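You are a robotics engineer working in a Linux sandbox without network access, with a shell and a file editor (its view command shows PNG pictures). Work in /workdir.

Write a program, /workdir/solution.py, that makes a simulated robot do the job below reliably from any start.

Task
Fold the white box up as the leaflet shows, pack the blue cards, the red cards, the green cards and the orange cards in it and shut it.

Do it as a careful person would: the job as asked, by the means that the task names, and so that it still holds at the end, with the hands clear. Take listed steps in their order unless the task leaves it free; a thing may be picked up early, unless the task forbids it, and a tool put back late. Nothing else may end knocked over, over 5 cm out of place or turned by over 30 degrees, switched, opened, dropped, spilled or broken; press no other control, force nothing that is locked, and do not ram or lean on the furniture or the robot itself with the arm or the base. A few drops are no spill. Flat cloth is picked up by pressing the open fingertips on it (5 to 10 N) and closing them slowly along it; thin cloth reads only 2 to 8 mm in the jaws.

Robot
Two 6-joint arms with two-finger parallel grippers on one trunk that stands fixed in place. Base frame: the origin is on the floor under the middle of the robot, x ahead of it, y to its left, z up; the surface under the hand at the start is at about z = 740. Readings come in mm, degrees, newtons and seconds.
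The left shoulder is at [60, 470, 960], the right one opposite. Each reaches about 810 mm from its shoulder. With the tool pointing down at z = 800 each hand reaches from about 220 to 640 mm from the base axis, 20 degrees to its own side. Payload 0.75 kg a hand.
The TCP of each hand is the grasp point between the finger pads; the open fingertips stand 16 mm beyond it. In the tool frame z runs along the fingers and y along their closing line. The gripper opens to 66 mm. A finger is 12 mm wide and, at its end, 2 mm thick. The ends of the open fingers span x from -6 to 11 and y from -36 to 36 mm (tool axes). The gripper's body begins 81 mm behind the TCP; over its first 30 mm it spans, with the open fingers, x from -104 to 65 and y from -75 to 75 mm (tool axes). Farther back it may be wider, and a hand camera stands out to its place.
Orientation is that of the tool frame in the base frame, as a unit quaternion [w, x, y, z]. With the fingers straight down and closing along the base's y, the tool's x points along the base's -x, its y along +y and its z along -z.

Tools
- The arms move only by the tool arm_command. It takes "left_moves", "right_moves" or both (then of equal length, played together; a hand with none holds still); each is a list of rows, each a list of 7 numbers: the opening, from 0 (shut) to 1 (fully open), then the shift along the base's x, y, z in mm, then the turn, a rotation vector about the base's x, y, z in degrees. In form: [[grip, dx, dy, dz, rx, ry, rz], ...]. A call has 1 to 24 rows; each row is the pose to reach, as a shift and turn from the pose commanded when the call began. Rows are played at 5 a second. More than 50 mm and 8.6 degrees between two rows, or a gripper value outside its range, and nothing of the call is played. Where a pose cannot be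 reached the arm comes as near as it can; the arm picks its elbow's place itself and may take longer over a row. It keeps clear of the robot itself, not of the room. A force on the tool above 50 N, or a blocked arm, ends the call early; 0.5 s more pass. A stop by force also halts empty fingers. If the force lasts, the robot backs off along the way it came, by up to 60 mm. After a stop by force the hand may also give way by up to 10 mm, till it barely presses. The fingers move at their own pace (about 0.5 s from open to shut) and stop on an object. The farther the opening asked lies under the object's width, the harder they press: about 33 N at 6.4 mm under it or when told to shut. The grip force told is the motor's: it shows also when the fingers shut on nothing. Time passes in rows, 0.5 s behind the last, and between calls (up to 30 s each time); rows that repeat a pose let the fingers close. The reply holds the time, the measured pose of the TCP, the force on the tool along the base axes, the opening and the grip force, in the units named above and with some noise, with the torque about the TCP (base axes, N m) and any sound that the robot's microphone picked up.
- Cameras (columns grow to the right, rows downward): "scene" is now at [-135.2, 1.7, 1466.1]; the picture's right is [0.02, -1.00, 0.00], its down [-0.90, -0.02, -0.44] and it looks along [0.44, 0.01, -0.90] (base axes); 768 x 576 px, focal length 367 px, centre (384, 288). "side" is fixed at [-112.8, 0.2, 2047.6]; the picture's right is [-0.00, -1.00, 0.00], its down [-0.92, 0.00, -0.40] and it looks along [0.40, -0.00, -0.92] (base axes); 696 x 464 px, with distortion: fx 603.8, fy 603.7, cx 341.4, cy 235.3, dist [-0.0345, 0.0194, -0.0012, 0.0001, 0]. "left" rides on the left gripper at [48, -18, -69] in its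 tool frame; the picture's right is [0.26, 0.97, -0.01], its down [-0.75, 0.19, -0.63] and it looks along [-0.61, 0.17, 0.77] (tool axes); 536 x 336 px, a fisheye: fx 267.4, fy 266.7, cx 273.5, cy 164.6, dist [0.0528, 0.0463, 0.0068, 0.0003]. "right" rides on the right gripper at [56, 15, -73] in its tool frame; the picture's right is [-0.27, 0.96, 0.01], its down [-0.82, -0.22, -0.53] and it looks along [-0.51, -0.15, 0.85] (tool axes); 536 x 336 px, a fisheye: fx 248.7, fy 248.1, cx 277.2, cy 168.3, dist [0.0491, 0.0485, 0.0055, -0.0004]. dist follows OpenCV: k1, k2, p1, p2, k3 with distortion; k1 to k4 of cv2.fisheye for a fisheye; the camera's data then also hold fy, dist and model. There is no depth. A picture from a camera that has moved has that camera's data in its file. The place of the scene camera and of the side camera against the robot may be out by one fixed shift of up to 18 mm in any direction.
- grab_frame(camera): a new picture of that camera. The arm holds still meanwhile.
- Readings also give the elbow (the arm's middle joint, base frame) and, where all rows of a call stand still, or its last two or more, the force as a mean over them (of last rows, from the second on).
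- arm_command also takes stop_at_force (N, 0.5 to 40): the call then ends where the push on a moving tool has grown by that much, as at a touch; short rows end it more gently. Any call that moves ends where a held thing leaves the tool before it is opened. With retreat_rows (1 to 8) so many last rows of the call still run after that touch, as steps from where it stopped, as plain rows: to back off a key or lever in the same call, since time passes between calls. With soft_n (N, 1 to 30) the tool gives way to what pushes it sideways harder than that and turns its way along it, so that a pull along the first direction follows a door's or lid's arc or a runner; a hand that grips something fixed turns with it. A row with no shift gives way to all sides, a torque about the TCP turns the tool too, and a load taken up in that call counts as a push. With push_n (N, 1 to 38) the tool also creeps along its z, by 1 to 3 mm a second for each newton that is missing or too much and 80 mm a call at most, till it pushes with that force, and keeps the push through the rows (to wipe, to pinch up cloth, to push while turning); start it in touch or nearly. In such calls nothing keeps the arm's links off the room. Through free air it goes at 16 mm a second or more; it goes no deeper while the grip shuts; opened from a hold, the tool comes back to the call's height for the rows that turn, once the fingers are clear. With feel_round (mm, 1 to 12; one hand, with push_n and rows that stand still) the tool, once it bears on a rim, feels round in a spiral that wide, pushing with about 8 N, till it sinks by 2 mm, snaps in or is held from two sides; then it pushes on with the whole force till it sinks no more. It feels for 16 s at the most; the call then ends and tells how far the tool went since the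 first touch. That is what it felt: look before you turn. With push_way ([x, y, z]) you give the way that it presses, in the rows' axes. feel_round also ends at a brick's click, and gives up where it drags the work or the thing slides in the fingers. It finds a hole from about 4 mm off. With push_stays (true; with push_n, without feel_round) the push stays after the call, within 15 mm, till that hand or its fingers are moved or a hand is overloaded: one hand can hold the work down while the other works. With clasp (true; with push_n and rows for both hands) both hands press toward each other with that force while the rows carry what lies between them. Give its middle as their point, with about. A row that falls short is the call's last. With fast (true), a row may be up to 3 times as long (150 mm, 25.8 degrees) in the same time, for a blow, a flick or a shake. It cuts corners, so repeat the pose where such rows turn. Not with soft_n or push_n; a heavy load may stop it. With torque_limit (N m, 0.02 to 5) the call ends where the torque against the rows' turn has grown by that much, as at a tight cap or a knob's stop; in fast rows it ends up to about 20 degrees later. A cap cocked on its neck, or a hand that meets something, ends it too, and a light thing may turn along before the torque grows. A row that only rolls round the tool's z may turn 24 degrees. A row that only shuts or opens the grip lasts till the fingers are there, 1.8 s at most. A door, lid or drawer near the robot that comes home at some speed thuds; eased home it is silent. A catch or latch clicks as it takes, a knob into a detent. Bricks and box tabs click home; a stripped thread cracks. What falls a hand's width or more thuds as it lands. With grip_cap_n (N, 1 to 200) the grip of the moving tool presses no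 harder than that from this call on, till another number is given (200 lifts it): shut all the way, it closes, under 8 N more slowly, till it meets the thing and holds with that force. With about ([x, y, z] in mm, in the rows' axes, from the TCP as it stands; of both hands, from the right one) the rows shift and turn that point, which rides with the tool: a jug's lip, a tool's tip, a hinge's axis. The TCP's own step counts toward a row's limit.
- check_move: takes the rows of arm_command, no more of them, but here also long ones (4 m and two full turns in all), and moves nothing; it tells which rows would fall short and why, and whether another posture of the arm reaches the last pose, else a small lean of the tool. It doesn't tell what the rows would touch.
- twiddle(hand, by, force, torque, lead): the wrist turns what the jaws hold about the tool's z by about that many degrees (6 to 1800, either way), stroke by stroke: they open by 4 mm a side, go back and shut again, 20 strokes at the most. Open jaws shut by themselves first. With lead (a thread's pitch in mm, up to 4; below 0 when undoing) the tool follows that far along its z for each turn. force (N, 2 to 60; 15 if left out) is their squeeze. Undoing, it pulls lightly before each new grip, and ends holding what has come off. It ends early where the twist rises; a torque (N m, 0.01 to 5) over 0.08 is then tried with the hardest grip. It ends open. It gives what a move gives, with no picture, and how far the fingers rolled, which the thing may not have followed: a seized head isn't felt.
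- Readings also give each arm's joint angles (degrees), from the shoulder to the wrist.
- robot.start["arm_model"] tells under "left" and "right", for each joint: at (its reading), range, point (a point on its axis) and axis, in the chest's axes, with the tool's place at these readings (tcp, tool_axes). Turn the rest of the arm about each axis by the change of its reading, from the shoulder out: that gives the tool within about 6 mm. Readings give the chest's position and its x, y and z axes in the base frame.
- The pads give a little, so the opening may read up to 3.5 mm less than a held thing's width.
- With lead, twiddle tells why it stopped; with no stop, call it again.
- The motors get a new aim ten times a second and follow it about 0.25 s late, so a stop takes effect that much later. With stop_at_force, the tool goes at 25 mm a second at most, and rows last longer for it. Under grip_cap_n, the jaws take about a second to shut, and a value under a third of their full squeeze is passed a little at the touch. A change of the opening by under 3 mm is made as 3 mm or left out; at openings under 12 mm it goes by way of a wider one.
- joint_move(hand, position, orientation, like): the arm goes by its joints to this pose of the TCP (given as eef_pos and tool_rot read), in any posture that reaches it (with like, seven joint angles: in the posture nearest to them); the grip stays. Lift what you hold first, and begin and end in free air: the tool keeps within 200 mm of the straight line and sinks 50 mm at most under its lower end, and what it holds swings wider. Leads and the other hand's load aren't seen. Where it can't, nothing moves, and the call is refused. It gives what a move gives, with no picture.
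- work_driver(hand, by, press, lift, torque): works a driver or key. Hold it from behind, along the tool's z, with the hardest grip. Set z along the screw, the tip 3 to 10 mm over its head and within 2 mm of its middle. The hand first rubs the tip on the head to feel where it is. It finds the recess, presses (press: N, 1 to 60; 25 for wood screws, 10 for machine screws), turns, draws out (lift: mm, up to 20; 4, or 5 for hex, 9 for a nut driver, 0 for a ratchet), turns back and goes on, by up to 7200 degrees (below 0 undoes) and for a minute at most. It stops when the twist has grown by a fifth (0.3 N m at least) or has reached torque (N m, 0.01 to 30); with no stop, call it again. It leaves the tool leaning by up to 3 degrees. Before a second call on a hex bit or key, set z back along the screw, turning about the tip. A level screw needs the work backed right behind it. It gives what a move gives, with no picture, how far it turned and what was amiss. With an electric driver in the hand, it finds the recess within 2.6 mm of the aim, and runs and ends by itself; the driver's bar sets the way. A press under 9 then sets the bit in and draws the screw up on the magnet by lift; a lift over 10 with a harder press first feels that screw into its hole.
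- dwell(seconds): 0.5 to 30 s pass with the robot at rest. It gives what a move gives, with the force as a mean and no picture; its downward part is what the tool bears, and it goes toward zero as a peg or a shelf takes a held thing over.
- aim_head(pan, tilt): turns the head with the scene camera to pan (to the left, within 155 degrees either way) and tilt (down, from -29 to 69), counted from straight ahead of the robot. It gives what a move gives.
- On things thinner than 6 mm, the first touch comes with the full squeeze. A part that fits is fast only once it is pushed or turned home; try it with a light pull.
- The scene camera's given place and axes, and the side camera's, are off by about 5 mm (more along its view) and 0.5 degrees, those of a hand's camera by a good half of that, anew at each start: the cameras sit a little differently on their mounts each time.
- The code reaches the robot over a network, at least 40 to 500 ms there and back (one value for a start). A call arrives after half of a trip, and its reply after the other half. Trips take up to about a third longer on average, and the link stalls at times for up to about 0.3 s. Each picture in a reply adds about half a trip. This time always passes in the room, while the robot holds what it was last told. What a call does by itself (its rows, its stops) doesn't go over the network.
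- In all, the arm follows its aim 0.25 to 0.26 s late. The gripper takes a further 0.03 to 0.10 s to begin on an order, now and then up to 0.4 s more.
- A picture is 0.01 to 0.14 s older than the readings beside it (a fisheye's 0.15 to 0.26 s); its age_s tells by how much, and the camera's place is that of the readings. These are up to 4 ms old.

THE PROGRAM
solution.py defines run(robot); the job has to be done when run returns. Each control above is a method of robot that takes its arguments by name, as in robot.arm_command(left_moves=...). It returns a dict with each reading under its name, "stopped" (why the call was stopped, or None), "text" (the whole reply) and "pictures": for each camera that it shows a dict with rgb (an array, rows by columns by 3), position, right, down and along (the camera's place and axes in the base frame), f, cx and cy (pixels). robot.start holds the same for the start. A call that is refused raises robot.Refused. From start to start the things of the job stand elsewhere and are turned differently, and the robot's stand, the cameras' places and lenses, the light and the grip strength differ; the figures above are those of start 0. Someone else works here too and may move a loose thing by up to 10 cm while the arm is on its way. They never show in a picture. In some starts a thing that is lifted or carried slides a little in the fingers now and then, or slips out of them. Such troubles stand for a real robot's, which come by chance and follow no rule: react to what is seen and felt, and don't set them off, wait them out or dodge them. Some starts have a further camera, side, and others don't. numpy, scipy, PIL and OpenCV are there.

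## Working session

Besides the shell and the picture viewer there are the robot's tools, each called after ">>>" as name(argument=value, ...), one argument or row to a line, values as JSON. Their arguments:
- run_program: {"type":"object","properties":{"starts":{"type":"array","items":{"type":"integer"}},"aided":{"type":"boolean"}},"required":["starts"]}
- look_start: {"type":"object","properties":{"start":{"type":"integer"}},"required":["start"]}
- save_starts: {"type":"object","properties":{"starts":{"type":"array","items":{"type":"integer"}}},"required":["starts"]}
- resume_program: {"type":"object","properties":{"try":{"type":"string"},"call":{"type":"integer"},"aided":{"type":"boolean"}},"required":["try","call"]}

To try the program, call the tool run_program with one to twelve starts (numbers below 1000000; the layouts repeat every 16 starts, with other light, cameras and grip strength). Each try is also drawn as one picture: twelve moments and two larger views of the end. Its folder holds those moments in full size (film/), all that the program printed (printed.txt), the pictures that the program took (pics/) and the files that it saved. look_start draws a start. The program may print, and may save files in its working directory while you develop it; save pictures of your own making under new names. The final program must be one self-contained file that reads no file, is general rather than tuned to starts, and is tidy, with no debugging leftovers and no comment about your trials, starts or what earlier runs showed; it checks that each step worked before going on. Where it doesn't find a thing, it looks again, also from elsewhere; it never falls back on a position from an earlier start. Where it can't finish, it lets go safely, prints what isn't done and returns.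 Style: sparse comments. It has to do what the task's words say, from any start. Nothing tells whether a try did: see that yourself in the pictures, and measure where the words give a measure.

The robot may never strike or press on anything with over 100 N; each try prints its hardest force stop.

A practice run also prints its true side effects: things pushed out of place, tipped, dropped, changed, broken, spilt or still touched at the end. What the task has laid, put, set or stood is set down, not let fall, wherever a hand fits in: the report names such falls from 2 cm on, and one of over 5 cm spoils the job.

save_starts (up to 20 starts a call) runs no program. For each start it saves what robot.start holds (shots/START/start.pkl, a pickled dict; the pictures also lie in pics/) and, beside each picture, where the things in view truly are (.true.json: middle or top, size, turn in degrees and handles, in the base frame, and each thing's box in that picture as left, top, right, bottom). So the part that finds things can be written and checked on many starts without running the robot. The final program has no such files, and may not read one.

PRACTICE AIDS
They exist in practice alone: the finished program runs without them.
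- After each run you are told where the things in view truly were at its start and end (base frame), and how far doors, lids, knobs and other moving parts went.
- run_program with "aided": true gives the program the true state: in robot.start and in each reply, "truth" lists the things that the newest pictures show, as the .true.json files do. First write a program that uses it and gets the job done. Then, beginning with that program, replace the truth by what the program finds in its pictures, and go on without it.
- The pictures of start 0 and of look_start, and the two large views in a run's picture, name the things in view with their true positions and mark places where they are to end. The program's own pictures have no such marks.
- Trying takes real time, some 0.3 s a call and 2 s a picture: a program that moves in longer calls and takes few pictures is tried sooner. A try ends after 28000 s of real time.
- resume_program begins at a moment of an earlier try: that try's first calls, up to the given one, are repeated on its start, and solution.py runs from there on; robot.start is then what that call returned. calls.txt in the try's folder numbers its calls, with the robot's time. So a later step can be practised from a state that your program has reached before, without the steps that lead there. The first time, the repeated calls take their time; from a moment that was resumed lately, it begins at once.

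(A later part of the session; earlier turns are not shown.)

```bash
cd /workdir && cat src/a_core.py src/c_rig.py; ls src dev; cat build
```

```text
"""Fold the white mailer box, pack the four card packs in it and shut it.

Lengths are in mm, angles in degrees, forces in N.  The box frame has u away
from the robot, v toward the lid and z up from the table; it is mirrored where
the lid lies to the right, so that one set of moves serves both ways round.
"""
import re
from itertools import product

import cv2
import numpy as np
from scipy.optimize import least_squares, linear_sum_assignment
from scipy.spatial.transform import Rotation

HANDS = ('left', 'right')
UP = np.array([0.0, 0.0, 1.0])
TABLE_Z = 740.0
OPEN = 66.0
TIP = np.array([3.2, 0.0, 16.0])
WRIST = np.array([0.0, 0.0, -200.0])
inv = np.linalg.inv
norm = np.linalg.norm


class Trouble(Exception):
    """An attempt that went wrong."""


class Unfinished(Exception):
    """A step that could not be done."""


def expect(condition, complaint):
    if not condition:
        raise Trouble(complaint)


# ---------------------------------------------------------------- geometry

def sin(a):
    return np.sin(np.radians(a))


def cos(a):
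    return np.cos(np.radians(a))


def heading(v):
    return np.degrees(np.arctan2(v[1], v[0]))


def wrap(a, period=360):
    return (a + period / 2) % period - period / 2


def unit(v):
    v = np.asarray(v, float)
    return v / (norm(v, axis=-1, keepdims=True) + 1e-12)


def rot(vector):
    return Rotation.from_rotvec(vector, degrees=True).as_matrix()


def turn_of(matrix):
    return Rotation.from_matrix(matrix).as_rotvec(degrees=True)


def frame(position=(0, 0, 0), axes=np.eye(3)):
    out = np.eye(4)
    out[:3, :3] = axes
    out[:3, 3] = position
    return out


def squared_up(columns):
    u, _, v = np.linalg.svd(np.array(columns, float).T)
    return u @ v


def apply(pose, points):
    return np.asarray(points, float) @ pose[:3, :3].T + pose[:3, 3]


def nudge(twist, pivot):
    axes = rot(twist[3:])
    return frame(twist[:3] + pivot - axes @ pivot, axes)


def difference(a, b):
    return np.r_[a[:3, 3] - b[:3, 3], turn_of(a[:3, :3] @ b[:3, :3].T)]


def attitude(lean_u, lean_v, spin):
    """Tool axes for a hand leaning that way; at spin 0 its camera is on the -u side."""
    z = -unit([sin(lean_u) / cos(lean_u), sin(lean_v) / cos(lean_v), 1])
    y = unit(np.cross(z, [-cos(spin), -sin(spin), 0]))
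    return np.array([np.cross(y, z), y, z]).T


def read_pose(reply, hand):
    w, x, y, z = reply[hand + '_tool_rot']
    return frame(reply[hand + '_eef_pos'], Rotation.from_quat([x, y, z, w]).as_matrix())


class Aim:
    """A tool pose with an opening, and the force and upright torque that the tips exert there."""

    def __init__(self, pose, gap, force=(0, 0, 0), twist=0):
        self.pose, self.gap, self.force, self.twist = pose, gap, np.array(force, float), twist

    @classmethod
    def at(cls, where, point, stance, gap, finger=0, force=(0, 0, 0)):
        """Puts a fingertip (finger: its side on the tool's y) on a point of a frame."""
        axes = attitude(*stance)
        tip = TIP + [0, finger * gap / 2, 0]
        local = frame(point - axes @ tip + UP * 5 * abs(axes[2, 0]), axes)
        mirror = np.diag([1, np.sign(np.linalg.det(where)), 1, 1])
        return cls(where @ local @ mirror, gap, where[:3, :3] @ force)

    def moved(self, shift=(0, 0, 0), gap=None, force=(0, 0, 0)):
        return Aim(frame(shift) @ self.pose, self.gap if gap is None else gap, force)

    def numbers(self):
        """Place, tilt from straight down and spin about the tool's own axis."""
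        z = self.pose[:3, 2]
        tilt = unit(np.cross(z, UP)) * np.degrees(np.arctan2(norm(z[:2]), -z[2]))
        return np.r_[self.pose[:3, 3], tilt[:2], heading(-rot(-tilt) @ self.pose[:3, 0])]

    def toward(self, other, t):
        a, b = (np.r_[aim.numbers(), aim.gap, aim.force, aim.twist] for aim in (self, other))
        n = a + (b - a) * t
        return Aim(frame(n[:3], rot([*n[3:5], 0]) @ attitude(0, 0, n[5])), n[6], n[7:10], n[10])


# -------------------------------------------------------------------- arms

class Arm:
    """Kinematics of one arm, with its sag, friction and softness."""

    JOINTS = [0, 1, 3, 4, 5, 6]
    FRICTION = np.array([0.25, 0.75, 0.43, 0.17, 0.17, 0.33])
    SOFTNESS = np.degrees(1e-3) / np.array([95.0, 265.0, 220.0, 60.0, 75.0, 20.0])

    def __init__(self, start, hand):
        model = start['arm_model'][hand]
        chest = np.array(start['chest position'])
        self.hand = hand
        self.side = 1 if hand == 'left' else -1
        self.home = np.array(model['at'])[self.JOINTS]
        self.points = np.array(model['point'])[self.JOINTS] + chest
        self.axes = unit(np.array(model['axis'])[self.JOINTS])
        self.limits = np.array(model['range'])[self.JOINTS]
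        self.tool = frame(model['tcp'] + chest, squared_up(model['tool_axes']))
        self.offset = np.zeros(6)
        self.mount = np.eye(4)
        self.trim = np.zeros(6)
        self.sense = np.zeros(6)
        self.read(start)
        self.q = self.measured
        self.aim = Aim(self.forward(self.q), self.gap)
        self.command = self.forward(self.q - 0.72 * self.sag(*self.chain(self.q)[:2]))

    def chain(self, q):
        """Tool pose, Jacobian and the joints' places."""
        turns = rot(self.axes * (q - self.home)[:, None])
        axes, points = np.empty((6, 3)), np.empty((6, 3))
        turned, shift = np.eye(3), np.zeros(3)
        for j in range(6):
            axes[j], points[j] = turned @ self.axes[j], turned @ self.points[j] + shift
            turned = turned @ turns[j]
            shift = points[j] - turned @ self.points[j]
        pose = frame(shift, turned) @ self.tool
        return pose, np.vstack([np.cross(axes, pose[:3, 3] - points).T, axes.T]), points

    def forward(self, q):
        return self.chain(q)[0]

    def inverse(self, pose, q):
        for _ in range(40):
            now, jacobian, _ = self.chain(q)
            error = difference(pose, now)
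            if abs(error).max() < 0.01:
                return q
            error[3:] = np.radians(error[3:])
            step = np.degrees(np.linalg.solve(jacobian, error))
            q = q + step * min(1, 20 / abs(step).max())
        return None

    @staticmethod
    def sag(pose, jacobian):
        hand = -np.cross(jacobian[3:].T, pose[:3, 2])[:, 2]
        wrist = (-jacobian[2] - 200 * hand) / 300
        return np.array([0, 0.9 * wrist[1] - 0.3 * wrist[2] + 0.25 * hand[1],
                         0.7 * wrist[2], 0.55 * hand[3], 0.5 * hand[4], 0])

    def read(self, reply):
        self.reading = read_pose(reply, self.hand)
        self.angles = list(reply[self.hand + '_joint angles'])
        rough = np.array(self.angles)[self.JOINTS]
        finer = self.inverse(self.reading, rough)
        self.measured = rough if finer is None else finer
        self.gap = reply[self.hand + '_finger_gap']

    @property
    def pose(self):
        return self.forward(self.measured + self.offset)

    def span(self, pose):
        return apply(pose, WRIST) - self.points[1]

    def eased(self, pose):
        """The pose, leaned a little toward the shoulder where the arm would be stretched out."""
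        axis = np.cross(pose[:3, :3] @ (TIP - WRIST), unit(self.span(pose)))
        lean = np.clip(np.degrees((norm(self.span(pose)) - 573) / norm(axis)), 0, 8)
        return nudge(np.r_[0, 0, 0, unit(axis) * lean], apply(pose, TIP)) @ pose

    def strain(self, aim):
        """Zero for an easy pose; grows toward the ends of the reach and of the joints."""
        reach = norm(self.span(aim.pose))
        q = self.inverse(aim.pose, self.home) if reach < 590 else None
        if q is None:
            return 1000.0
        room = min(np.delete(q - self.limits[:, 0], 2).min(), (self.limits[:, 1] - q).min())
        return 3 * (max(0, reach - 560) + max(0, 25 - room) + max(0, 30 - q[4]))

    def rows(self, aims, step):
        """The way through these aims, cut into short rows."""
        rows, last = [], self.aim
        for aim in aims:
            change = aim.numbers() - last.numbers()
            count = 1 + int(max(norm(change[:3]) / step, norm(change[3:]) / 6.5,
                                norm(aim.force - last.force) / 8))
            rows += [last.toward(aim, (k + 1) / count) for k in range(count)]
            last = aim
        return rows

    def order(self, aim):
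        """The pose to command next so that the tool truly follows the aim."""
        q = self.inverse(self.eased(aim.pose), self.q)
        expect(q is not None, f'a place is out of reach of the {self.hand} arm')
        self.sense = np.clip(self.sense + (q - self.q) / 0.2, -1, 1)
        self.q, self.aim = q, aim
        pose, jacobian, _ = self.chain(q)
        load = np.r_[aim.force, np.cross(pose[:3, :3] @ TIP, aim.force) + aim.twist * UP]
        return self.forward(q - self.offset - self.sag(pose, jacobian) + self.trim
                            + self.FRICTION * self.sense + self.SOFTNESS * (load @ jacobian))


# --------------------------------------------------------------- the robot

class Rig:
    """Moves both arms and takes pictures, in one calibrated frame."""

    def __init__(self, robot):
        self.robot = robot
        self.arms = {hand: Arm(robot.start, hand) for hand in HANDS}
        self.head_error = np.eye(4)
        self.clicks = 0

    def take(self, reply):
        self.clicks += reply['text'].count('click')
        for arm in self.arms.values():
            arm.read(reply)
        return reply

    def move(self, paths, step=25.0, rest=0, **options):
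        """Plays lists of aims for one arm or both."""
        rows = {arm: arm.rows(aims, step) for arm, aims in paths.items()}
        length = max(map(len, rows.values())) + rest
        rows = {arm: aims + aims[-1:] * (length - len(aims)) for arm, aims in rows.items()}
        done = 0
        while done < length:
            stop = self.play({arm: aims[done:done + 24] for arm, aims in rows.items()}, options)
            if not stop:
                done += 24
                continue
            row = re.search(r'row (\d+)', stop)
            done = min(length, done + (max(1, int(row[1])) if row else 1))
            aims = {arm: rows[arm][done - 1] if arm in rows else arm.aim
                    for arm in self.arms.values()}
            self.regain()
            expect('left the tool' in stop, stop)
            self.move({arm: [aim] for arm, aim in aims.items()}, step)

    def play(self, rows, options):
        """One call; returns why it ended early, if it did."""
        try:
            poses = {arm: [*map(arm.order, aims)] for arm, aims in rows.items()}
            moves = {arm.hand + '_moves': [
                [float(np.clip(aim.gap / OPEN, 0, 1)), *difference(pose, arm.command).tolist()]
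                for aim, pose in zip(aims, poses[arm])] for arm, aims in rows.items()}
            reply = self.take(self.robot.arm_command(**moves, **options))
        except (Trouble, self.robot.Refused) as refusal:
            return f'refused: {refusal}'
        for arm in rows:
            arm.command = poses[arm][-1]
        short = re.search(r'.*out of reach.*', reply['text'])
        return reply['stopped'] or short and short[0]

    def regain(self):
        """After a stop, gives both arms a known command again, where they stand."""
        for arm in self.arms.values():
            arm.q = arm.measured + arm.offset
            arm.command = arm.order(Aim(arm.pose, arm.aim.gap))
            x, y, z, w = Rotation.from_matrix(arm.command[:3, :3]).as_quat().tolist()
            try:
                self.take(self.robot.joint_move(
                    hand=arm.hand, position=arm.command[:3, 3].tolist(),
                    orientation=[w, x, y, z], like=arm.angles))
            except self.robot.Refused:
                arm.command = arm.reading

    def settle(self, arm, tolerance=1.0):
        """In free air, trims the command till the tool is on its aim."""
        for _ in range(3):
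            if norm(difference(arm.pose, arm.aim.pose)[:3]) < tolerance:
                return
            error = arm.q - arm.measured - arm.offset
            arm.trim = np.clip(arm.trim + 0.7 * error, -1.5, 1.5)
            arm.sense = np.clip(arm.sense + error / 0.15, -1, 1)
            self.move({arm: [arm.aim]})

    def picture(self, camera):
        return View(self.robot.grab_frame(camera=camera)['pictures'][camera])

    def view(self, camera):
        view = self.picture(camera)
        if camera in HANDS:
            arm = self.arms[camera]
            view.pose = arm.pose @ arm.mount @ inv(arm.reading) @ view.pose
            view.pivot, view.doubt = arm.pose[:3, 3], (1.5, 0.4)
        else:
            view.pose = self.head_error @ view.pose
        return view
dev:
all.py
avg.npy
cam.py
e1.py
e10.py
e11.py
e12.py
e13.py
e14.py
e15.py
e16.py
e17.py
e18.py
e19.py
e2.py
e20.py
e21.py
e22.py
e23.py
e24.py
e25.py
e3.py
e4.py
e5.py
e6.py
e7.py
e8.py
e9.py
err.py
err2.py
exp_base.py
fing.py
fits.pkl
fitsag.py
flat.py
hook.py
kin.py
lib.py
prim.py
t1.py
t2.py
t20.py
t21.py
t22.py
t23.py
t24.py
t25.py
t26.py
t27.py
t28.py
t29.py
t3.py
t30.py
t31.py
t32.py
t33.py
t34.py
t35.py
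t36.py
t37.py
t4.py
t5.py
t6.py
t7.py
t8.py
t9.py

src:
a_core.py
b_vision.py
b_y_packs.py
c_rig.py
d_job.py
e_steps.py
#!/usr/bin/env python3
# ./build            -> final solution.py (debug lines stripped)
# ./build e3 [RUN:ckpt] -> dev build with dev/hook.py and dev/e3.py (main(job, resumed)); prints try/call to resume
import sys,glob,re,zlib,base64,pickle,os
os.chdir('/workdir')
src=''.join(open(f).read() for f in sorted(glob.glob('src/*.py')))
open('dev/lib.py','w').write(src+open('dev/hook.py').read().replace("open('log.txt', 'w')","__import__('sys').stdout"))
if len(sys.argv)==1:
    src=''.join(l for l in src.splitlines(True) if not re.match(r'\s*(DBG|SHOW|CKPT|PIC|KEEP)\(',l))
else:
    res=None
    if len(sys.argv)>2:
        r,c=sys.argv[2].split(':'); d=sorted(glob.glob(f'runs/{r}' if '_' in r else f'runs/{r}_*'))[-1]; b=open(f'{d}/ck_{c}.pkl','rb').read()
        res=(c,base64.b64encode(zlib.compress(b)).decode()); print('resume',d,'call',pickle.loads(b)[0])
    src+=open('dev/hook.py').read()+'RESUME = %r\n'%(res,)+'UNTIL = %r\nTRIES = %s\n'%(os.environ.get('UNTIL'),os.environ.get('TRIES',3))+open('dev/prim.py').read()+open(f'dev/{sys.argv[1]}.py').read()
compile(src,'solution.py','exec')
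open('solution.py','w').write(src)
```

```bash
cd /workdir && cat dev/hook.py dev/all.py; cat tr m lg; ls runs | tail -30
```

```text
import pickle, base64, zlib, traceback
np.set_printoptions(precision=1, suppress=True, linewidth=220)
_LOG = open('log.txt', 'w')
_S = dict(n=0, truth={}, log=[])
def DBG(*a):
    print(_S['n'], *[round(float(x), 1) if isinstance(x, (float, np.floating)) else x for x in a], file=_LOG, flush=True)
_SHORT = lambda n: n.replace('white box ', '').replace('right ', 'R').replace('left ', 'L').replace('front ear', 'fe').replace('back ear', 'be').replace('lid wing', 'wing').replace(' wall', '').replace('wall ', '').replace('lid flap', 'flap')
def TRUTH():
    t = _S['truth']
    if 'white box' not in t: return ''
    b = t['white box']
    now = np.r_[b['centre'], b['yaw'], b['tilt']]; moved = abs(now - _LAST.get('@', 0)).max() > 1.5
    if moved: _LAST['@'] = now
    return '| ' + (_I(now) + ' ') * int(moved) + ' '.join('%s=%.0f' % (_SHORT(k), v['now']) for k, v in sorted(t.items()) if 'now' in v and _changed(k, v['now']))
def SHOW(job, tag, arm, finger=0):
    Bi = inv(job.box.pose); tip = TIP + [0, finger * np.sign(np.linalg.det(Bi)) * arm.gap / 2, 0]
    a, b = apply(Bi @ arm.aim.pose, tip), apply(Bi @ arm.pose, tip)
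    DBG(tag, _I(b), 'd' + _I(b - a), 'F' + _I(Bi[:3, :3] @ _S['r'][arm.hand + '_ft_force']), 'g%.1f' % arm.gap, TRUTH())
class _Spy:
    def __init__(s, robot): s._r = robot; s.Refused = robot.Refused; s.start = robot.start; s._see(robot.start)
    def _see(s, r):
        if 'truth' in r: _S['truth'].update({x['name']: x for x in r['truth']})
        if 'left_eef_pos' in r: _S['r'] = r
    def __getattr__(s, name):
        f = getattr(s._r, name)
        def g(**kw):
            r = f(**kw); _S['n'] += 1; s._see(r)
            for p in r['pictures'].values(): p['n'] = _S['n']
            _S['log'].append((_S['n'], name, kw, r))
            ex = [l[:260] for l in r['text'].split('\n') if not l.startswith(('left_', 'right_', 'chest', 'head pan', 'time:', 'left joints', 'right joints', 'taken', 'every row', 'stops so far', 'stopped in'))]
            if ex or r['stopped']: DBG('  !!', (r['stopped'] or '')[:90], ex)
            return r
        return g
_KEEP = []
def KEEP(tag, **kw): _KEEP.append((_S['n'], tag, pickle.loads(pickle.dumps(_pack({**kw, 'truth': _S['truth']}, {})))))
def _pack(o, memo):
    if type(o).__name__ in globals() and type(o) is globals()[type(o).__name__] and hasattr(o, '__dict__'):
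        if isinstance(o, _Spy): return ('@spy',)
        if isinstance(o, View): return ('@view', o.data.get('n'), o.pose, o.pivot, o.doubt)
        if id(o) in memo: return ('@ref', id(o))
        memo[id(o)] = 1
        return ('@obj', id(o), type(o).__name__, _pack(o.__dict__, memo))
    if isinstance(o, dict): return {k: _pack(v, memo) for k, v in o.items()}
    if isinstance(o, list): return [_pack(v, memo) for v in o]
    return o
def _unpack(o, memo):
    if isinstance(o, tuple) and o and isinstance(o[0], str) and o[0][0] == '@':
        if o[0] == '@spy': return memo['spy']
        if o[0] == '@ref': return memo[o[1]]
        if o[0] == '@view':
            if 'pics' not in memo: return None
            v = View(memo['pics'][o[1]]); v.pose, v.pivot, v.doubt = o[2:]; return v
        x = memo[o[1]] = object.__new__(globals()[o[2]]); x.__dict__.update(_unpack(o[3], memo)); return x
    if isinstance(o, dict): return {k: _unpack(v, memo) for k, v in o.items()}
    if isinstance(o, list): return [_unpack(v, memo) for v in o]
    return o
def SLUG(n): return n.replace('folding the ', '').replace('packing the ', '').replace(' cards', '').split(' the ')[0].replace(' ', '')
def CKPT(job, name):
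    name = SLUG(name)
    DBG('== CKPT', name, 't=%d' % _S['r']['time'], TRUTH())
    pickle.dump((_S['n'], _pack(job, {})), open('ck_%s.pkl' % name, 'wb'))
def PIC(job, *cams):
    for c in cams: KEEP('pic', view=job.rig.view(c if isinstance(c, str) else c.hand), box=job.box)
    pass
Aim.twist = 0
def run(robot):
    spy = _Spy(robot)
    try:
        if RESUME:
            _S['n'], st = pickle.loads(zlib.decompress(base64.b64decode(RESUME[1])))
            job = _unpack(st, {'spy': spy})
        else: job = Job(spy)
        main(job, RESUME and RESUME[0])
    except Exception:
        DBG(' '.join(l.strip() for l in traceback.format_exc().split('\n') if '^^' not in l).replace('File "solution.py",', '')[-500:]); print('EXC')
    finally:
        pickle.dump((_S['log'], _KEEP), open('log.pkl', 'wb'))
_TN = {'far side': 'right side', 'near side': 'left side', 'front': 'front wall', 'top': 'wall top', 'inner': 'inner wall', 'back': 'back wall', 'lid': 'lid', 'flap': 'lid flap', 'far wing': 'right lid wing', 'near wing': 'left lid wing',
       'far front ear': 'right front ear', 'near front ear': 'left front ear', 'far back ear': 'right back ear', 'near back ear': 'left back ear'}
def TANG(job):
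    sw = (lambda n: n) if np.linalg.det(job.box.pose) > 0 else (lambda n: n.replace('right', '#').replace('left', 'right').replace('#', 'left'))
    return {k: _S['truth']['white box ' + sw(v)] for k, v in _TN.items() if 'white box ' + sw(v) in _S['truth']}
def TPOSE(job):
    t = _S['truth']['white box']
    return frame([*t['centre'][:2], 0], rot(UP * wrap(t['yaw'], 180)))
def CHEAT(job, cam='scene'):
    PIC(job, cam); now = TPOSE(job)
    if not hasattr(job, '_t0'): job._t0 = inv(now) @ job.box.pose
    job.box = Box(now @ job._t0, {**job.box.angles, **{k: v['now'] for k, v in TANG(job).items()}})
_LAST = {}
def _changed(k, v):
    if abs(_LAST.get(k, 0) - v) < 1.5: return False
    _LAST[k] = v; return True
def _I(v): return '(' + ' '.join('%d' % round(x) for x in v) + ')'
def ERR(job):
    if 'white box' not in _S['truth']: return ' '.join('%s=%d' % (''.join(w[0] for w in k.split()) if ' ' in k else k, v) for k, v in job.box.angles.items() if _changed('v' + k, v / 3))
    T = TPOSE(job); d = np.r_[job.box.pose[:2, 3] - T[:2, 3], 0]
    if not hasattr(job, '_d0'): job._d0 = d
    bad = ['%s%+d' % (''.join(w[0] for w in k.split()) if ' ' in k else k, job.box.angles[k] - v['now']) for k, v in TANG(job).items() if abs(job.box.angles[k] - v['now']) > 6]
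    return 'err %.1f %.1f y%.1f ' % (*(d - job._d0)[:2], wrap(heading(job.box.pose[:, 0]) - heading(T[:, 0]))) + ' '.join(bad) + TRUTH()
def PERR(job, c, p):
    t = _S['truth'].get(c + ' cards')
    if not t: return '%s%s s%.1f' % (c[0], _I([*p.place[:2], heading(p.pose[:, 0])]), p.score)
    size = sorted(t['size']); yaw = t['yaw'] + 90 * (t['size'][1] > t['size'][0])
    return '%s%s s%.1f' % (c[0], _I([*(p.place - job._d0 - t['centre'])[:2], wrap(heading(p.pose[:, 0]) - yaw, 180), p.size[1] - size[1]]), p.score)
def main(job, resumed):
    steps = job.steps(); names = [SLUG(s[0]) for s in steps]
    for s in steps[names.index(resumed) + 1 if resumed else 0:]:
        job.insist(*s, tries=TRIES)
        if SLUG(s[0]) == UNTIL: return
    job.park(); DBG('DONE'); print('DONE')
#!/usr/bin/env python3
# ./tr RUN_start ckpt a b : both tips in that checkpoint's box frame for calls a..b
import sys; sys.path.insert(0,'/workdir/dev')
from t7 import *
d=sorted(glob.glob(f'runs/{sys.argv[1]}'))[0]
L,K=pickle.load(open(d+'/log.pkl','rb'))
n,st=pickle.load(open(d+f'/ck_{sys.argv[2]}.pkl','rb')); job=lib._unpack(st,{'spy':None})
Bi=inv(job.box.pose)
for n,name,kw,r in L:
    if int(sys.argv[3])<=n<=int(sys.argv[4]) and name!='grab_frame':
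        s=''
        for a in (job.front_arm,job.lid_arm):
            a.read(r); s+=' %s%s g%.0f F%s'%(a.hand[0].upper() if a.hand+'_moves' in kw else a.hand[0],lib._I(apply(Bi@a.pose,TIP)),a.gap,lib._I(Bi[:3,:3]@r[a.hand+'_ft_force']))
        lib._S['truth'].update({x['name']:x for x in r.get('truth',[])})
        print(n,s,lib.TRUTH())
#!/usr/bin/env python3
# ./m RUN cols width CALLNUM... (pictures by call number from log.pkl; a-b ranges ok) -> pics/a.png
import sys,glob,os,pickle
from PIL import Image, ImageDraw
a=sys.argv[1:]
d=sorted(glob.glob('/workdir/runs/'+('*' if a[0]=='.' else a[0] if '_' in a[0] else a[0]+'_*')))[-1]
cols=int(a[1]); w=int(a[2]); h=w*336//536
P={n:(c,p['rgb']) for n,_,_,r in pickle.load(open(d+'/log.pkl','rb'))[0] for c,p in r['pictures'].items()}
fs=[]
for x in a[3:]:
    lo,hi=(x.split('-')*2)[:2]; fs+=[n for n in P if int(lo)<=n<=int(hi) and P[n][0] not in os.environ.get('SKIP','')]
fs=fs or [max(P)]
W=Image.new('RGB',(cols*w,((len(fs)+cols-1)//cols)*h))
crop=eval(os.environ.get('CROP','(234,200,534,388)'))
for k,n in enumerate(fs):
    c,im=P[n]; im=Image.fromarray(im)
    if c=='scene': im=im.crop(crop)
    elif c!='side': im=im.rotate(180)
    im=im.resize((w,h),Image.LANCZOS); ImageDraw.Draw(im).text((3,3),f'{n} {c}',fill=(255,255,0))
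    W.paste(im,((k%cols)*w,(k//cols)*h))
W.save('/workdir/pics/a.png')
#!/bin/bash
# ./lg [grep pattern] : logs of the latest run (all starts)
cd /workdir; n=${R:-$(ls runs | tail -1 | cut -d_ -f1)}; for d in runs/${n}*; do echo "## $d $(date +%H:%M)"; grep -E "${1:-.}" $d/log.txt | cut -c1-${W:-260}; done
048_start2
048_start3
048_start5
048_start6
048_start7
049_start2
050_start2
051_start2
052_start2
053_start10
053_start14
053_start15
053_start3
053_start5
053_start6
053_start8
053_start9
054_start6
055_start6
056_start6
057_start6
059_start10
060_start11
060_start12
060_start13
060_start14
060_start15
060_start2
060_start7
060_start9
```

```bash
cd /workdir && for s in 9 2 11 14 15 7; do echo == $s; grep -E "upright|ajar|tuck|^[0-9]+ in |shut" runs/060_start$s/log.txt | tail -32 | grep -A40 upright | cut -c1-200 | head -24; done
```

```text
== 9
530 upright (1 91 182) d(1 1 1) F(-5 5 0) g64.0 | (402 -25 745 -1 0) lid=11 top=86
533 ajar 59 (0 83 40) d(0 0 2) F(-4 5 4) g64.3 | back=90 Lbe=90 lid=59
534 ajar 59 (1 83 39) d(1 0 2) F(-4 5 6) g64.5 | 
535 ajar 61 (0 83 38) d(0 -1 0) F(-3 4 5) g64.5 | lid=61
536 ajar 62 (0 82 37) d(0 -2 -1) F(0 2 5) g64.3 | 
537 ajar 63 (0 82 36) d(0 -2 -1) F(0 1 5) g64.7 | lid=63
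539 tuck (2 -69 91) d(2 0 3) F(-4 -7 3) g60.1 | back=89 lid=66 flap=99
540 in (-1 86 30) d(-1 3 -2) F(-4 9 7) g63.8 | back=87 lid=84 flap=103 Rbe=89
545 shut (-1 -54 54) d(-1 0 -1) F(1 0 4) g60.1 | lid=93 flap=87
553 == CKPT shutting t=1024 | 
== 2
460 upright (4 82 106) d(4 3 0) F(-5 6 2) g64.5 | (406 -28 749 -1 0) back=83 Lbe=89 lid=8
462 ajar 60 (2 83 39) d(2 -1 1) F(-5 6 3) g64.7 | back=91 Lbe=91 lid=57
463 ajar 60 (2 83 38) d(2 -1 1) F(-3 4 7) g64.7 | 
464 ajar 61 (2 83 38) d(2 -1 1) F(-2 3 5) g64.7 | 
465 ajar 62 (2 83 37) d(2 -1 0) F(-1 3 5) g64.9 | lid=60
466 ajar 63 (2 83 36) d(2 -1 -2) F(0 2 6) g64.9 | lid=62
468 tuck (2 -68 90) d(2 1 2) F(-4 -6 3) g59.8 | (404 -25 749 -1 0) back=85 lid=73 flap=89 Rbe=90
469 in (0 83 35) d(0 -1 4) F(-9 14 14) g64.2 | (406 -22 749 -1 0) back=90 flap=93 top=92
474 shut (1 -32 88) d(1 21 33) F(-2 4 25) g59.8 | (407 -24 749 -1 0) back=88 inner=84 lid=77 flap=88 top=95
475 shut (-1 -31 88) d(-1 23 33) F(-3 3 25) g59.8 | 
476 shut (0 -31 88) d(0 23 33) F(1 6 27) g59.8 | 
477 shut (-1 -30 87) d(-1 24 33) F(-1 8 32) g59.8 | 
485 AGAIN shutting the lid
490 upright (2 47 92) d(2 2 0) F(-6 6 2) g64.5 | back=81 lid=54
492 ajar 61 (2 83 38) d(2 -1 0) F(-3 4 3) g64.7 | back=87 lid=66
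493 ajar 61 (2 83 37) d(2 0 0) F(-4 5 6) g64.7 | 
494 ajar 62 (1 83 37) d(1 -1 -1) F(-1 3 5) g64.7 | 
495 ajar 62 (1 83 36) d(1 -1 -1) F(1 2 4) g64.7 | 
497 tuck (1 -67 89) d(1 2 2) F(-3 -6 2) g59.8 | lid=68 flap=94
498 in (-1 85 28) d(-1 1 -3) F(-5 8 4) g64.5 | (406 -22 749 0 0) lid=86 flap=91
503 shut (-3 -53 52) d(-3 1 -2) F(1 2 3) g59.8 | Lbe=89 lid=94 flap=86
511 == CKPT shutting t=1076 | 
== 11
520 upright (3 85 106) d(3 2 1) F(-5 6 2) g61.6 | (409 -32 751 -2 0) back=80 Lbe=89 lid=11 top=86
522 ajar 57 (5 84 41) d(5 1 3) F(-4 6 4) g62.4 | back=91 Lbe=91 lid=53
523 ajar 58 (5 84 40) d(5 1 2) F(-1 4 5) g62.4 | lid=55
524 ajar 60 (4 84 39) d(4 1 1) F(-2 4 5) g62.4 | lid=56
525 ajar 62 (3 84 36) d(3 1 -2) F(-3 5 5) g62.4 | lid=59
527 tuck (2 -71 89) d(2 -1 1) F(-5 -7 2) g60.0 | lid=63 flap=109
528 in (1 84 33) d(1 1 1) F(-5 10 8) g61.6 | lid=75 flap=122
533 shut (-2 -54 52) d(-2 -1 -3) F(0 -1 5) g60.0 | back=88 lid=94 flap=86
541 == CKPT shutting t=1017 | 
== 14
540 upright (2 42 88) d(2 2 1) F(-4 7 1) g64.5 | (403 -20 748 -1 0) back=81 lid=61
542 ajar 61 (-1 85 38) d(-1 1 0) F(-5 6 3) g64.5 | (401 -20 748 -1 0) back=84 lid=70
543 ajar 61 (0 84 37) d(0 1 0) F(-3 5 4) g64.8 | 
544 ajar 63 (-1 84 35) d(-1 1 -2) F(-4 4 4) g64.8 | lid=72
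546 tuck (2 -71 89) d(2 -2 2) F(-3 -9 2) g58.8 | (401 -18 748 -1 0) flap=75
547 in (4 89 35) d(4 5 4) F(-7 13 10) g64.0 | (406 -15 748 -2 0) back=86 lid=79 flap=81
552 shut (-1 -53 58) d(-1 0 3) F(0 -1 8) g58.8 | (400 -14 748 -2 0) lid=91 flap=6
553 shut (-2 -53 56) d(-2 0 1) F(0 -1 9) g58.8 | flap=-2
554 shut (-2 -53 56) d(-2 0 1) F(1 0 13) g58.8 | flap=-7
555 shut (-3 -55 50) d(-3 -2 -5) F(1 0 13) g58.8 | (398 -16 748 -2 0) lid=94 flap=-51
563 AGAIN shutting the lid
568 upright (2 42 86) d(2 3 1) F(-4 5 3) g64.5 | back=82 lid=61
570 ajar 60 (-1 85 38) d(-1 1 0) F(-4 5 3) g64.5 | (396 -17 748 -2 0) back=84 lid=70
571 ajar 62 (-1 84 36) d(-1 0 -1) F(-5 4 4) g64.8 | 
572 ajar 63 (-1 84 35) d(-1 1 -2) F(-3 4 4) g64.5 | lid=72
574 tuck (-1 -67 91) d(-1 2 3) F(-4 -6 1) g59.8 | flap=-23
575 in (-2 82 34) d(-2 -2 3) F(-4 7 7) g64.5 | (396 -19 748 -2 0) back=87 lid=79 flap=-48
580 shut (-3 -55 52) d(-3 -1 -3) F(0 0 3) g59.8 | (396 -16 748 -2 0) back=68 lid=58
588 AGAIN shutting the lid
588 Traceback (most recent call last):  line 1852, in run main(job, RESUME and RESUME[0])  line 1892, in main job.insist(*s, tries=TRIES)  line 1348, in insist raise Unfinished(what) <run_path>.Unfini
== 15
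537 upright (3 40 85) d(3 2 0) F(-5 6 2) g64.3 | back=82 lid=63
539 ajar 61 (2 84 37) d(2 1 0) F(-5 5 2) g64.4 | back=84 lid=70
540 ajar 61 (2 84 37) d(2 1 0) F(-3 4 4) g64.4 | 
541 ajar 61 (2 84 37) d(2 1 -1) F(-1 2 5) g64.6 | 
542 ajar 62 (2 84 36) d(2 0 -1) F(0 2 4) g64.4 | 
543 ajar 64 (1 84 34) d(1 0 -3) F(0 1 4) g64.6 | lid=73
545 tuck (0 -67 90) d(0 2 2) F(-3 -5 3) g58.8 | (401 -19 744 0 0) flap=-30
546 in (-1 83 30) d(-1 0 -1) F(-3 7 7) g64.4 | back=89 lid=82 flap=-55
551 shut (1 -51 60) d(1 3 5) F(1 0 8) g58.8 | (400 -15 744 0 0) lid=95 flap=-136
552 shut (1 -52 57) d(1 2 2) F(2 2 9) g59.2 | flap=-139
553 shut (1 -53 56) d(1 1 1) F(1 1 10) g59.2 | 
554 shut (1 -53 56) d(1 1 1) F(3 1 16) g59.2 | 
562 AGAIN shutting the lid
567 upright (6 49 95) d(6 3 2) F(-4 5 3) g64.4 | (402 -3 744 0 0) back=76 Lbe=93 Rbe=93
569 ajar 60 (1 83 38) d(1 -1 0) F(-3 3 3) g64.4 | (400 -2 744 0 0) back=84 Lbe=89 lid=69 Rbe=89
570 ajar 62 (1 84 37) d(1 0 -1) F(-3 3 4) g64.6 | 
571 ajar 63 (0 84 36) d(0 0 -2) F(-3 3 4) g64.4 | lid=71
573 tuck (-4 -63 91) d(-4 6 3) F(-4 -5 2) g58.8 | (397 -4 744 1 0) 
574 in (-3 80 32) d(-3 -4 1) F(-3 6 7) g64.4 | back=87 lid=81
579 shut (1 -53 59) d(1 0 4) F(-3 -5 10) g58.8 | (397 0 744 0 0) lid=95 flap=-140
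580 shut (1 -53 59) d(1 0 4) F(-1 -3 12) g58.8 | 
581 shut (1 -53 59) d(1 0 4) F(0 -1 15) g58.8 | 
582 shut (1 -53 58) d(1 0 4) F(2 -1 20) g58.8 | 
590 AGAIN shutting the lid
== 7
560 upright (2 85 182) d(2 1 0) F(-5 5 0) g64.1 | (412 -28 747 0 0) lid=11
563 ajar 59 (1 84 39) d(1 0 2) F(-5 6 4) g64.1 | (414 -28 747 0 0) back=91 Lbe=91 lid=59
564 ajar 60 (1 84 38) d(1 0 1) F(-4 5 4) g64.3 | 
565 ajar 60 (1 84 38) d(1 0 1) F(-3 5 5) g64.3 | lid=61
566 ajar 61 (1 84 38) d(1 0 0) F(-1 2 5) g64.3 | 
567 ajar 64 (-1 84 34) d(-1 0 -4) F(-2 3 4) g64.6 | (412 -26 747 1 0) lid=66
569 tuck (3 -70 90) d(3 -1 2) F(-5 -7 3) g60.0 | (412 -24 747 1 0) lid=69 flap=89
570 in (-2 88 29) d(-2 4 -3) F(-5 10 8) g63.8 | (412 -21 747 1 0) lid=83 flap=57
575 shut (1 -51 60) d(1 3 5) F(0 0 9) g59.8 | (412 -19 747 1 0) lid=88 flap=18
576 shut (0 -51 59) d(0 2 4) F(2 3 9) g59.8 | flap=8
577 shut (0 -51 58) d(0 2 3) F(2 2 13) g59.8 | flap=3
578 shut (0 -51 57) d(0 2 2) F(4 4 15) g59.8 | inner=88 flap=-0 top=91
586 TROUBLE shutting the lid the box does not look as it should | 
588 AGAIN shutting the lid
594 shut (-1 -55 52) d(-1 -1 -3) F(2 0 2) g60.0 | (412 -22 747 1 0) back=65 lid=59
602 TROUBLE shutting the lid the box does not look as it should | 
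604 AGAIN shutting the lid
610 shut (-5 -55 49) d(-5 -2 -6) F(-2 0 1) g60.0 | back=65 lid=60
618 TROUBLE shutting the lid the box does not look as it should | 
620 AGAIN shutting the lid
620 Traceback (most recent call last):  line 1852, in run main(job, RESUME and RESUME[0])  line 1892, in main job.insist(*s, tries=TRIES)  line 1348, in insist raise Unfinished(what) <run_path>.Unfini
```

```bash
cd /workdir && for s in 9 2 11 14 15 7 13; do echo == $s; grep -E "flap=|back=|lid=" runs/060_start$s/log.txt | sed -E 's/ \([-0-9 ]+\)//g; s/ d\([-0-9 ]+\)//; s/ F\([-0-9 ]+\)//' | cut -c1-120 | awk '/upright/{print; exit} {print}'; done; sed -n 1,75p src/b_vision.py
```

```text
== 9
409 pried 7 13 2.3 g62.4 | flap=33
411 located err -1.2 0.5 y-0.5 inner-38 flap-27 nbe+8| flap=28
412 folded g28.8 | flap=130
420 look [83, 57, 42] err -0.3 0.3 y-0.4 inner-38 nbe+8| flap=65
516 raised g1.9 | back=53 Lbe=87 lid=11 flap=48
525 look [81, 46, 31] err -2.6 -0.4 y0.3 inner-37| back=16 lid=-0 flap=61
530 upright g64.0 | lid=11 top=86
== 2
328 pried 6 9 2.3 g61.2 | flap=28
330 located err -1.7 1.6 y-0.6 top-8 inner-32 flap-10 nfe+7 nbe+14| flap=10
331 folded g28.4 | flap=123
339 look [85, 64, 60] err -0.7 1.1 y0.2 top-8 inner-32 nfe+7 nbe+14| flap=62
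445 raised g1.8 | back=52 Lbe=87 lid=12 flap=49
454 look [63, 35, 41] err -1.2 -0.5 y-0.7 top-9 inner-31 nfe+7 nbe+8| back=16 lid=-0 flap=62
460 upright g64.5 | back=83 Lbe=89 lid=8
== 11
377 pried 6 9 2.3 g57.6 | flap=39
379 located err -1.4 1.7 y-0.1 inner-38 flap-27 nbe+11| flap=28
380 folded g28.8 | flap=122
388 look [83, 79, 68] err -0.7 1.6 y-0.1 inner-38 nbe+11| flap=61
505 raised g2.0 | back=50 Lbe=86 Lside=89 lid=13 flap=48
514 look [49, 57, 34] err -3.6 0.2 y0.5 inner-37| back=15 lid=2 flap=61
520 upright g61.6 | back=80 Lbe=89 lid=11 top=86
== 14
372 pried 5 7 2.3 g61.0 | flap=40
374 located err -2.0 2.1 y-0.1 inner-37 nbe+8| flap=-0
375 folded g27.8 | flap=17
388 folded g28.5 | flap=126
396 look [83, 59, 59] err -1.3 1.3 y-0.2 inner-37 nbe+8| flap=63
495 raised g1.8 | back=51 Lbe=87 lid=11 flap=49
504 look [53, 33, 43] err -0.9 0.1 y-0.5 inner-36| back=16 lid=-0 flap=62
510 upright g64.5 | back=84 Lbe=89 lid=8
== 15
386 pried 6 9 2.3 g61.7 | flap=33
388 located err -4.3 2.8 y-1.0 inner-36 flap-31 nbe+13| flap=31
389 folded g28.6 | flap=127
397 look [86, 72, 43] err -2.4 2.1 y-1.3 inner-36 nbe+13| flap=63
492 raised g1.9 | back=52 Lbe=87 lid=11 flap=49
501 look [82, 46, 28] err -2.0 0.8 y-1.4 inner-35 nbe+7| back=16 lid=-1 flap=61
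506 upright g64.3 | lid=11 top=88
== 7
420 pried 6 9 2.3 g58.3 | flap=45
422 located err 1.7 1.7 y0.2 inner-36 nbe+13| flap=-0
423 folded g28.3 | flap=16
436 folded g28.8 | flap=125
444 look [61, 74, 40] err 0.3 1.0 y-0.3 inner-36 nbe+13| flap=62
545 raised g1.9 | back=50 Lbe=87 lid=12 flap=49
554 look [43, 56, 29] err -0.1 0.1 y0.5 top-6 inner-34 nbe+7| back=15 lid=-1 flap=62
560 upright g64.1 | lid=11
== 13
399 pried 8 13 2.3 g57.9 | flap=38
401 located err -0.2 1.0 y-0.4 inner-38 flap-27 nfe+8 nbe+10| flap=28
402 folded g28.2 | flap=123
410 look [76, 74, 48] err 0.1 0.2 y-0.1 inner-38 nfe+8 nbe+10| flap=61
515 raised g1.8 | back=52 Lbe=86 lid=11 flap=49
524 look [70, 64, 35] err -0.3 -1.1 y-0.5 inner-37 nfe+8 nbe+7| back=16 lid=-1 flap=61
529 upright g63.7 | lid=11 top=86


# ----------------------------------------------------------------- the box

def blank_panels():
    """name: (parent, point on the crease, outward direction, outline of the flat panel)"""
    def both(half):
        return half + [(-u, v) for u, v in half[::-1]]

    panels = {
        'floor': (None, (0, 0), (0, 0), both([(106.5, -81.5), (106.5, 81.5)])),
        'front': ('floor', (0, -81.5), (0, -1), both([(108, -130.8), (108, -81.5)])),
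        'top': ('front', (0, -130.8), (0, -1), both([(103.5, -137.5), (103.5, -130.8)])),
        'inner': ('top', (0, -137.5), (0, -1), both([
            (41.3, -183), (44, -186.1), (74.5, -186.1), (77.3, -183), (101.5, -183),
            (103.5, -137.5)])),
        'back': ('floor', (0, 81.5), (0, 1), both([(106.8, 81.5), (106.8, 130.6)])),
        'lid': ('back', (0, 130.6), (0, 1), both([(102, 130.6), (102, 283.5)])),
        'flap': ('lid', (0, 283.5), (0, 1), both([(97.6, 283.5), (85.1, 324.5)])),
    }
    pairs = {
        'side': ('floor', (106.5, 0), (1, 0),
                 [(106.5, -78.3), (155.7, -78.3), (155.7, 78.3), (106.5, 78.3)]),
        'front ear': ('side', (132, -78.3), (0, -1),
                      [(110, -78.3), (110, -137), (143.5, -137), (153.6, -117), (153.6, -78.3)]),
        'back ear': ('side', (132, 78.3), (0, 1),
                     [(153.8, 78.3), (153.8, 113), (143.8, 133), (110, 133), (110, 78.3)]),
        'wing': ('lid', (102, 207), (1, 0),
                 [(102, 134.4), (111.4, 137), (119.6, 142.2), (127.9, 151.2), (136.1, 164),
                  (143.9, 179.7), (143.9, 260.5), (102, 277.5)]),
    }
    for end, s in ENDS.items():
        for name, (parent, point, outward, outline) in pairs.items():
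            panels[f'{end} {name}'] = (
                f'{end} side' if parent == 'side' else parent, (s * point[0], point[1]),
                (s * outward[0], outward[1]), [(s * u, v) for u, v in outline][::s])
    return panels


ENDS = {'far': 1, 'near': -1}
BOARD = 3.0
PANELS = blank_panels()
NAMES = list(PANELS)
SLOTS = [[(u, -72.2), (u + 37, -72.2), (u + 37, -77), (u, -77)] for u in (-77, 40)]
MAP_ORIGIN = np.array([-170.0, -200.0])


def panel_maps():
    maps = np.zeros((len(NAMES), 1080, 680), np.uint8)
    for image, name in zip(maps, NAMES):
        cv2.fillPoly(image, [np.int32(np.round((PANELS[name][3] - MAP_ORIGIN) * 2))], 1)
    return maps


def edge_samples(spacing=4.0):
    rows = []
    outlines = [(k, PANELS[name][3], 0) for k, name in enumerate(NAMES)]
    for k, outline, slot in outlines + [(0, outline, 1) for outline in SLOTS]:
        corners = np.array(outline, float)
        for a, b in zip(corners, np.roll(corners, -1, 0)):
            length = norm(b - a)
            if length > 4.5:
                count, along = max(1, int((length - 3) / spacing)), unit(b - a)
                for s in (np.arange(count) - (count - 1) / 2) * spacing:
                    rows.append((k, slot, *((a + b) / 2 + s * along), 0, along[1], -along[0], 0))
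    rows = np.array(rows)
    return rows[:, 0].astype(int), rows[:, 1] > 0, rows[:, 2:5], rows[:, 5:]


def carries(hinge, name):
    return name is not None and (name == hinge or carries(hinge, PANELS[name][0]))


PANEL_MAPS = panel_maps()
EDGE_PANEL, EDGE_OF_SLOT, EDGE_POINT, EDGE_NORMAL = edge_samples()
```

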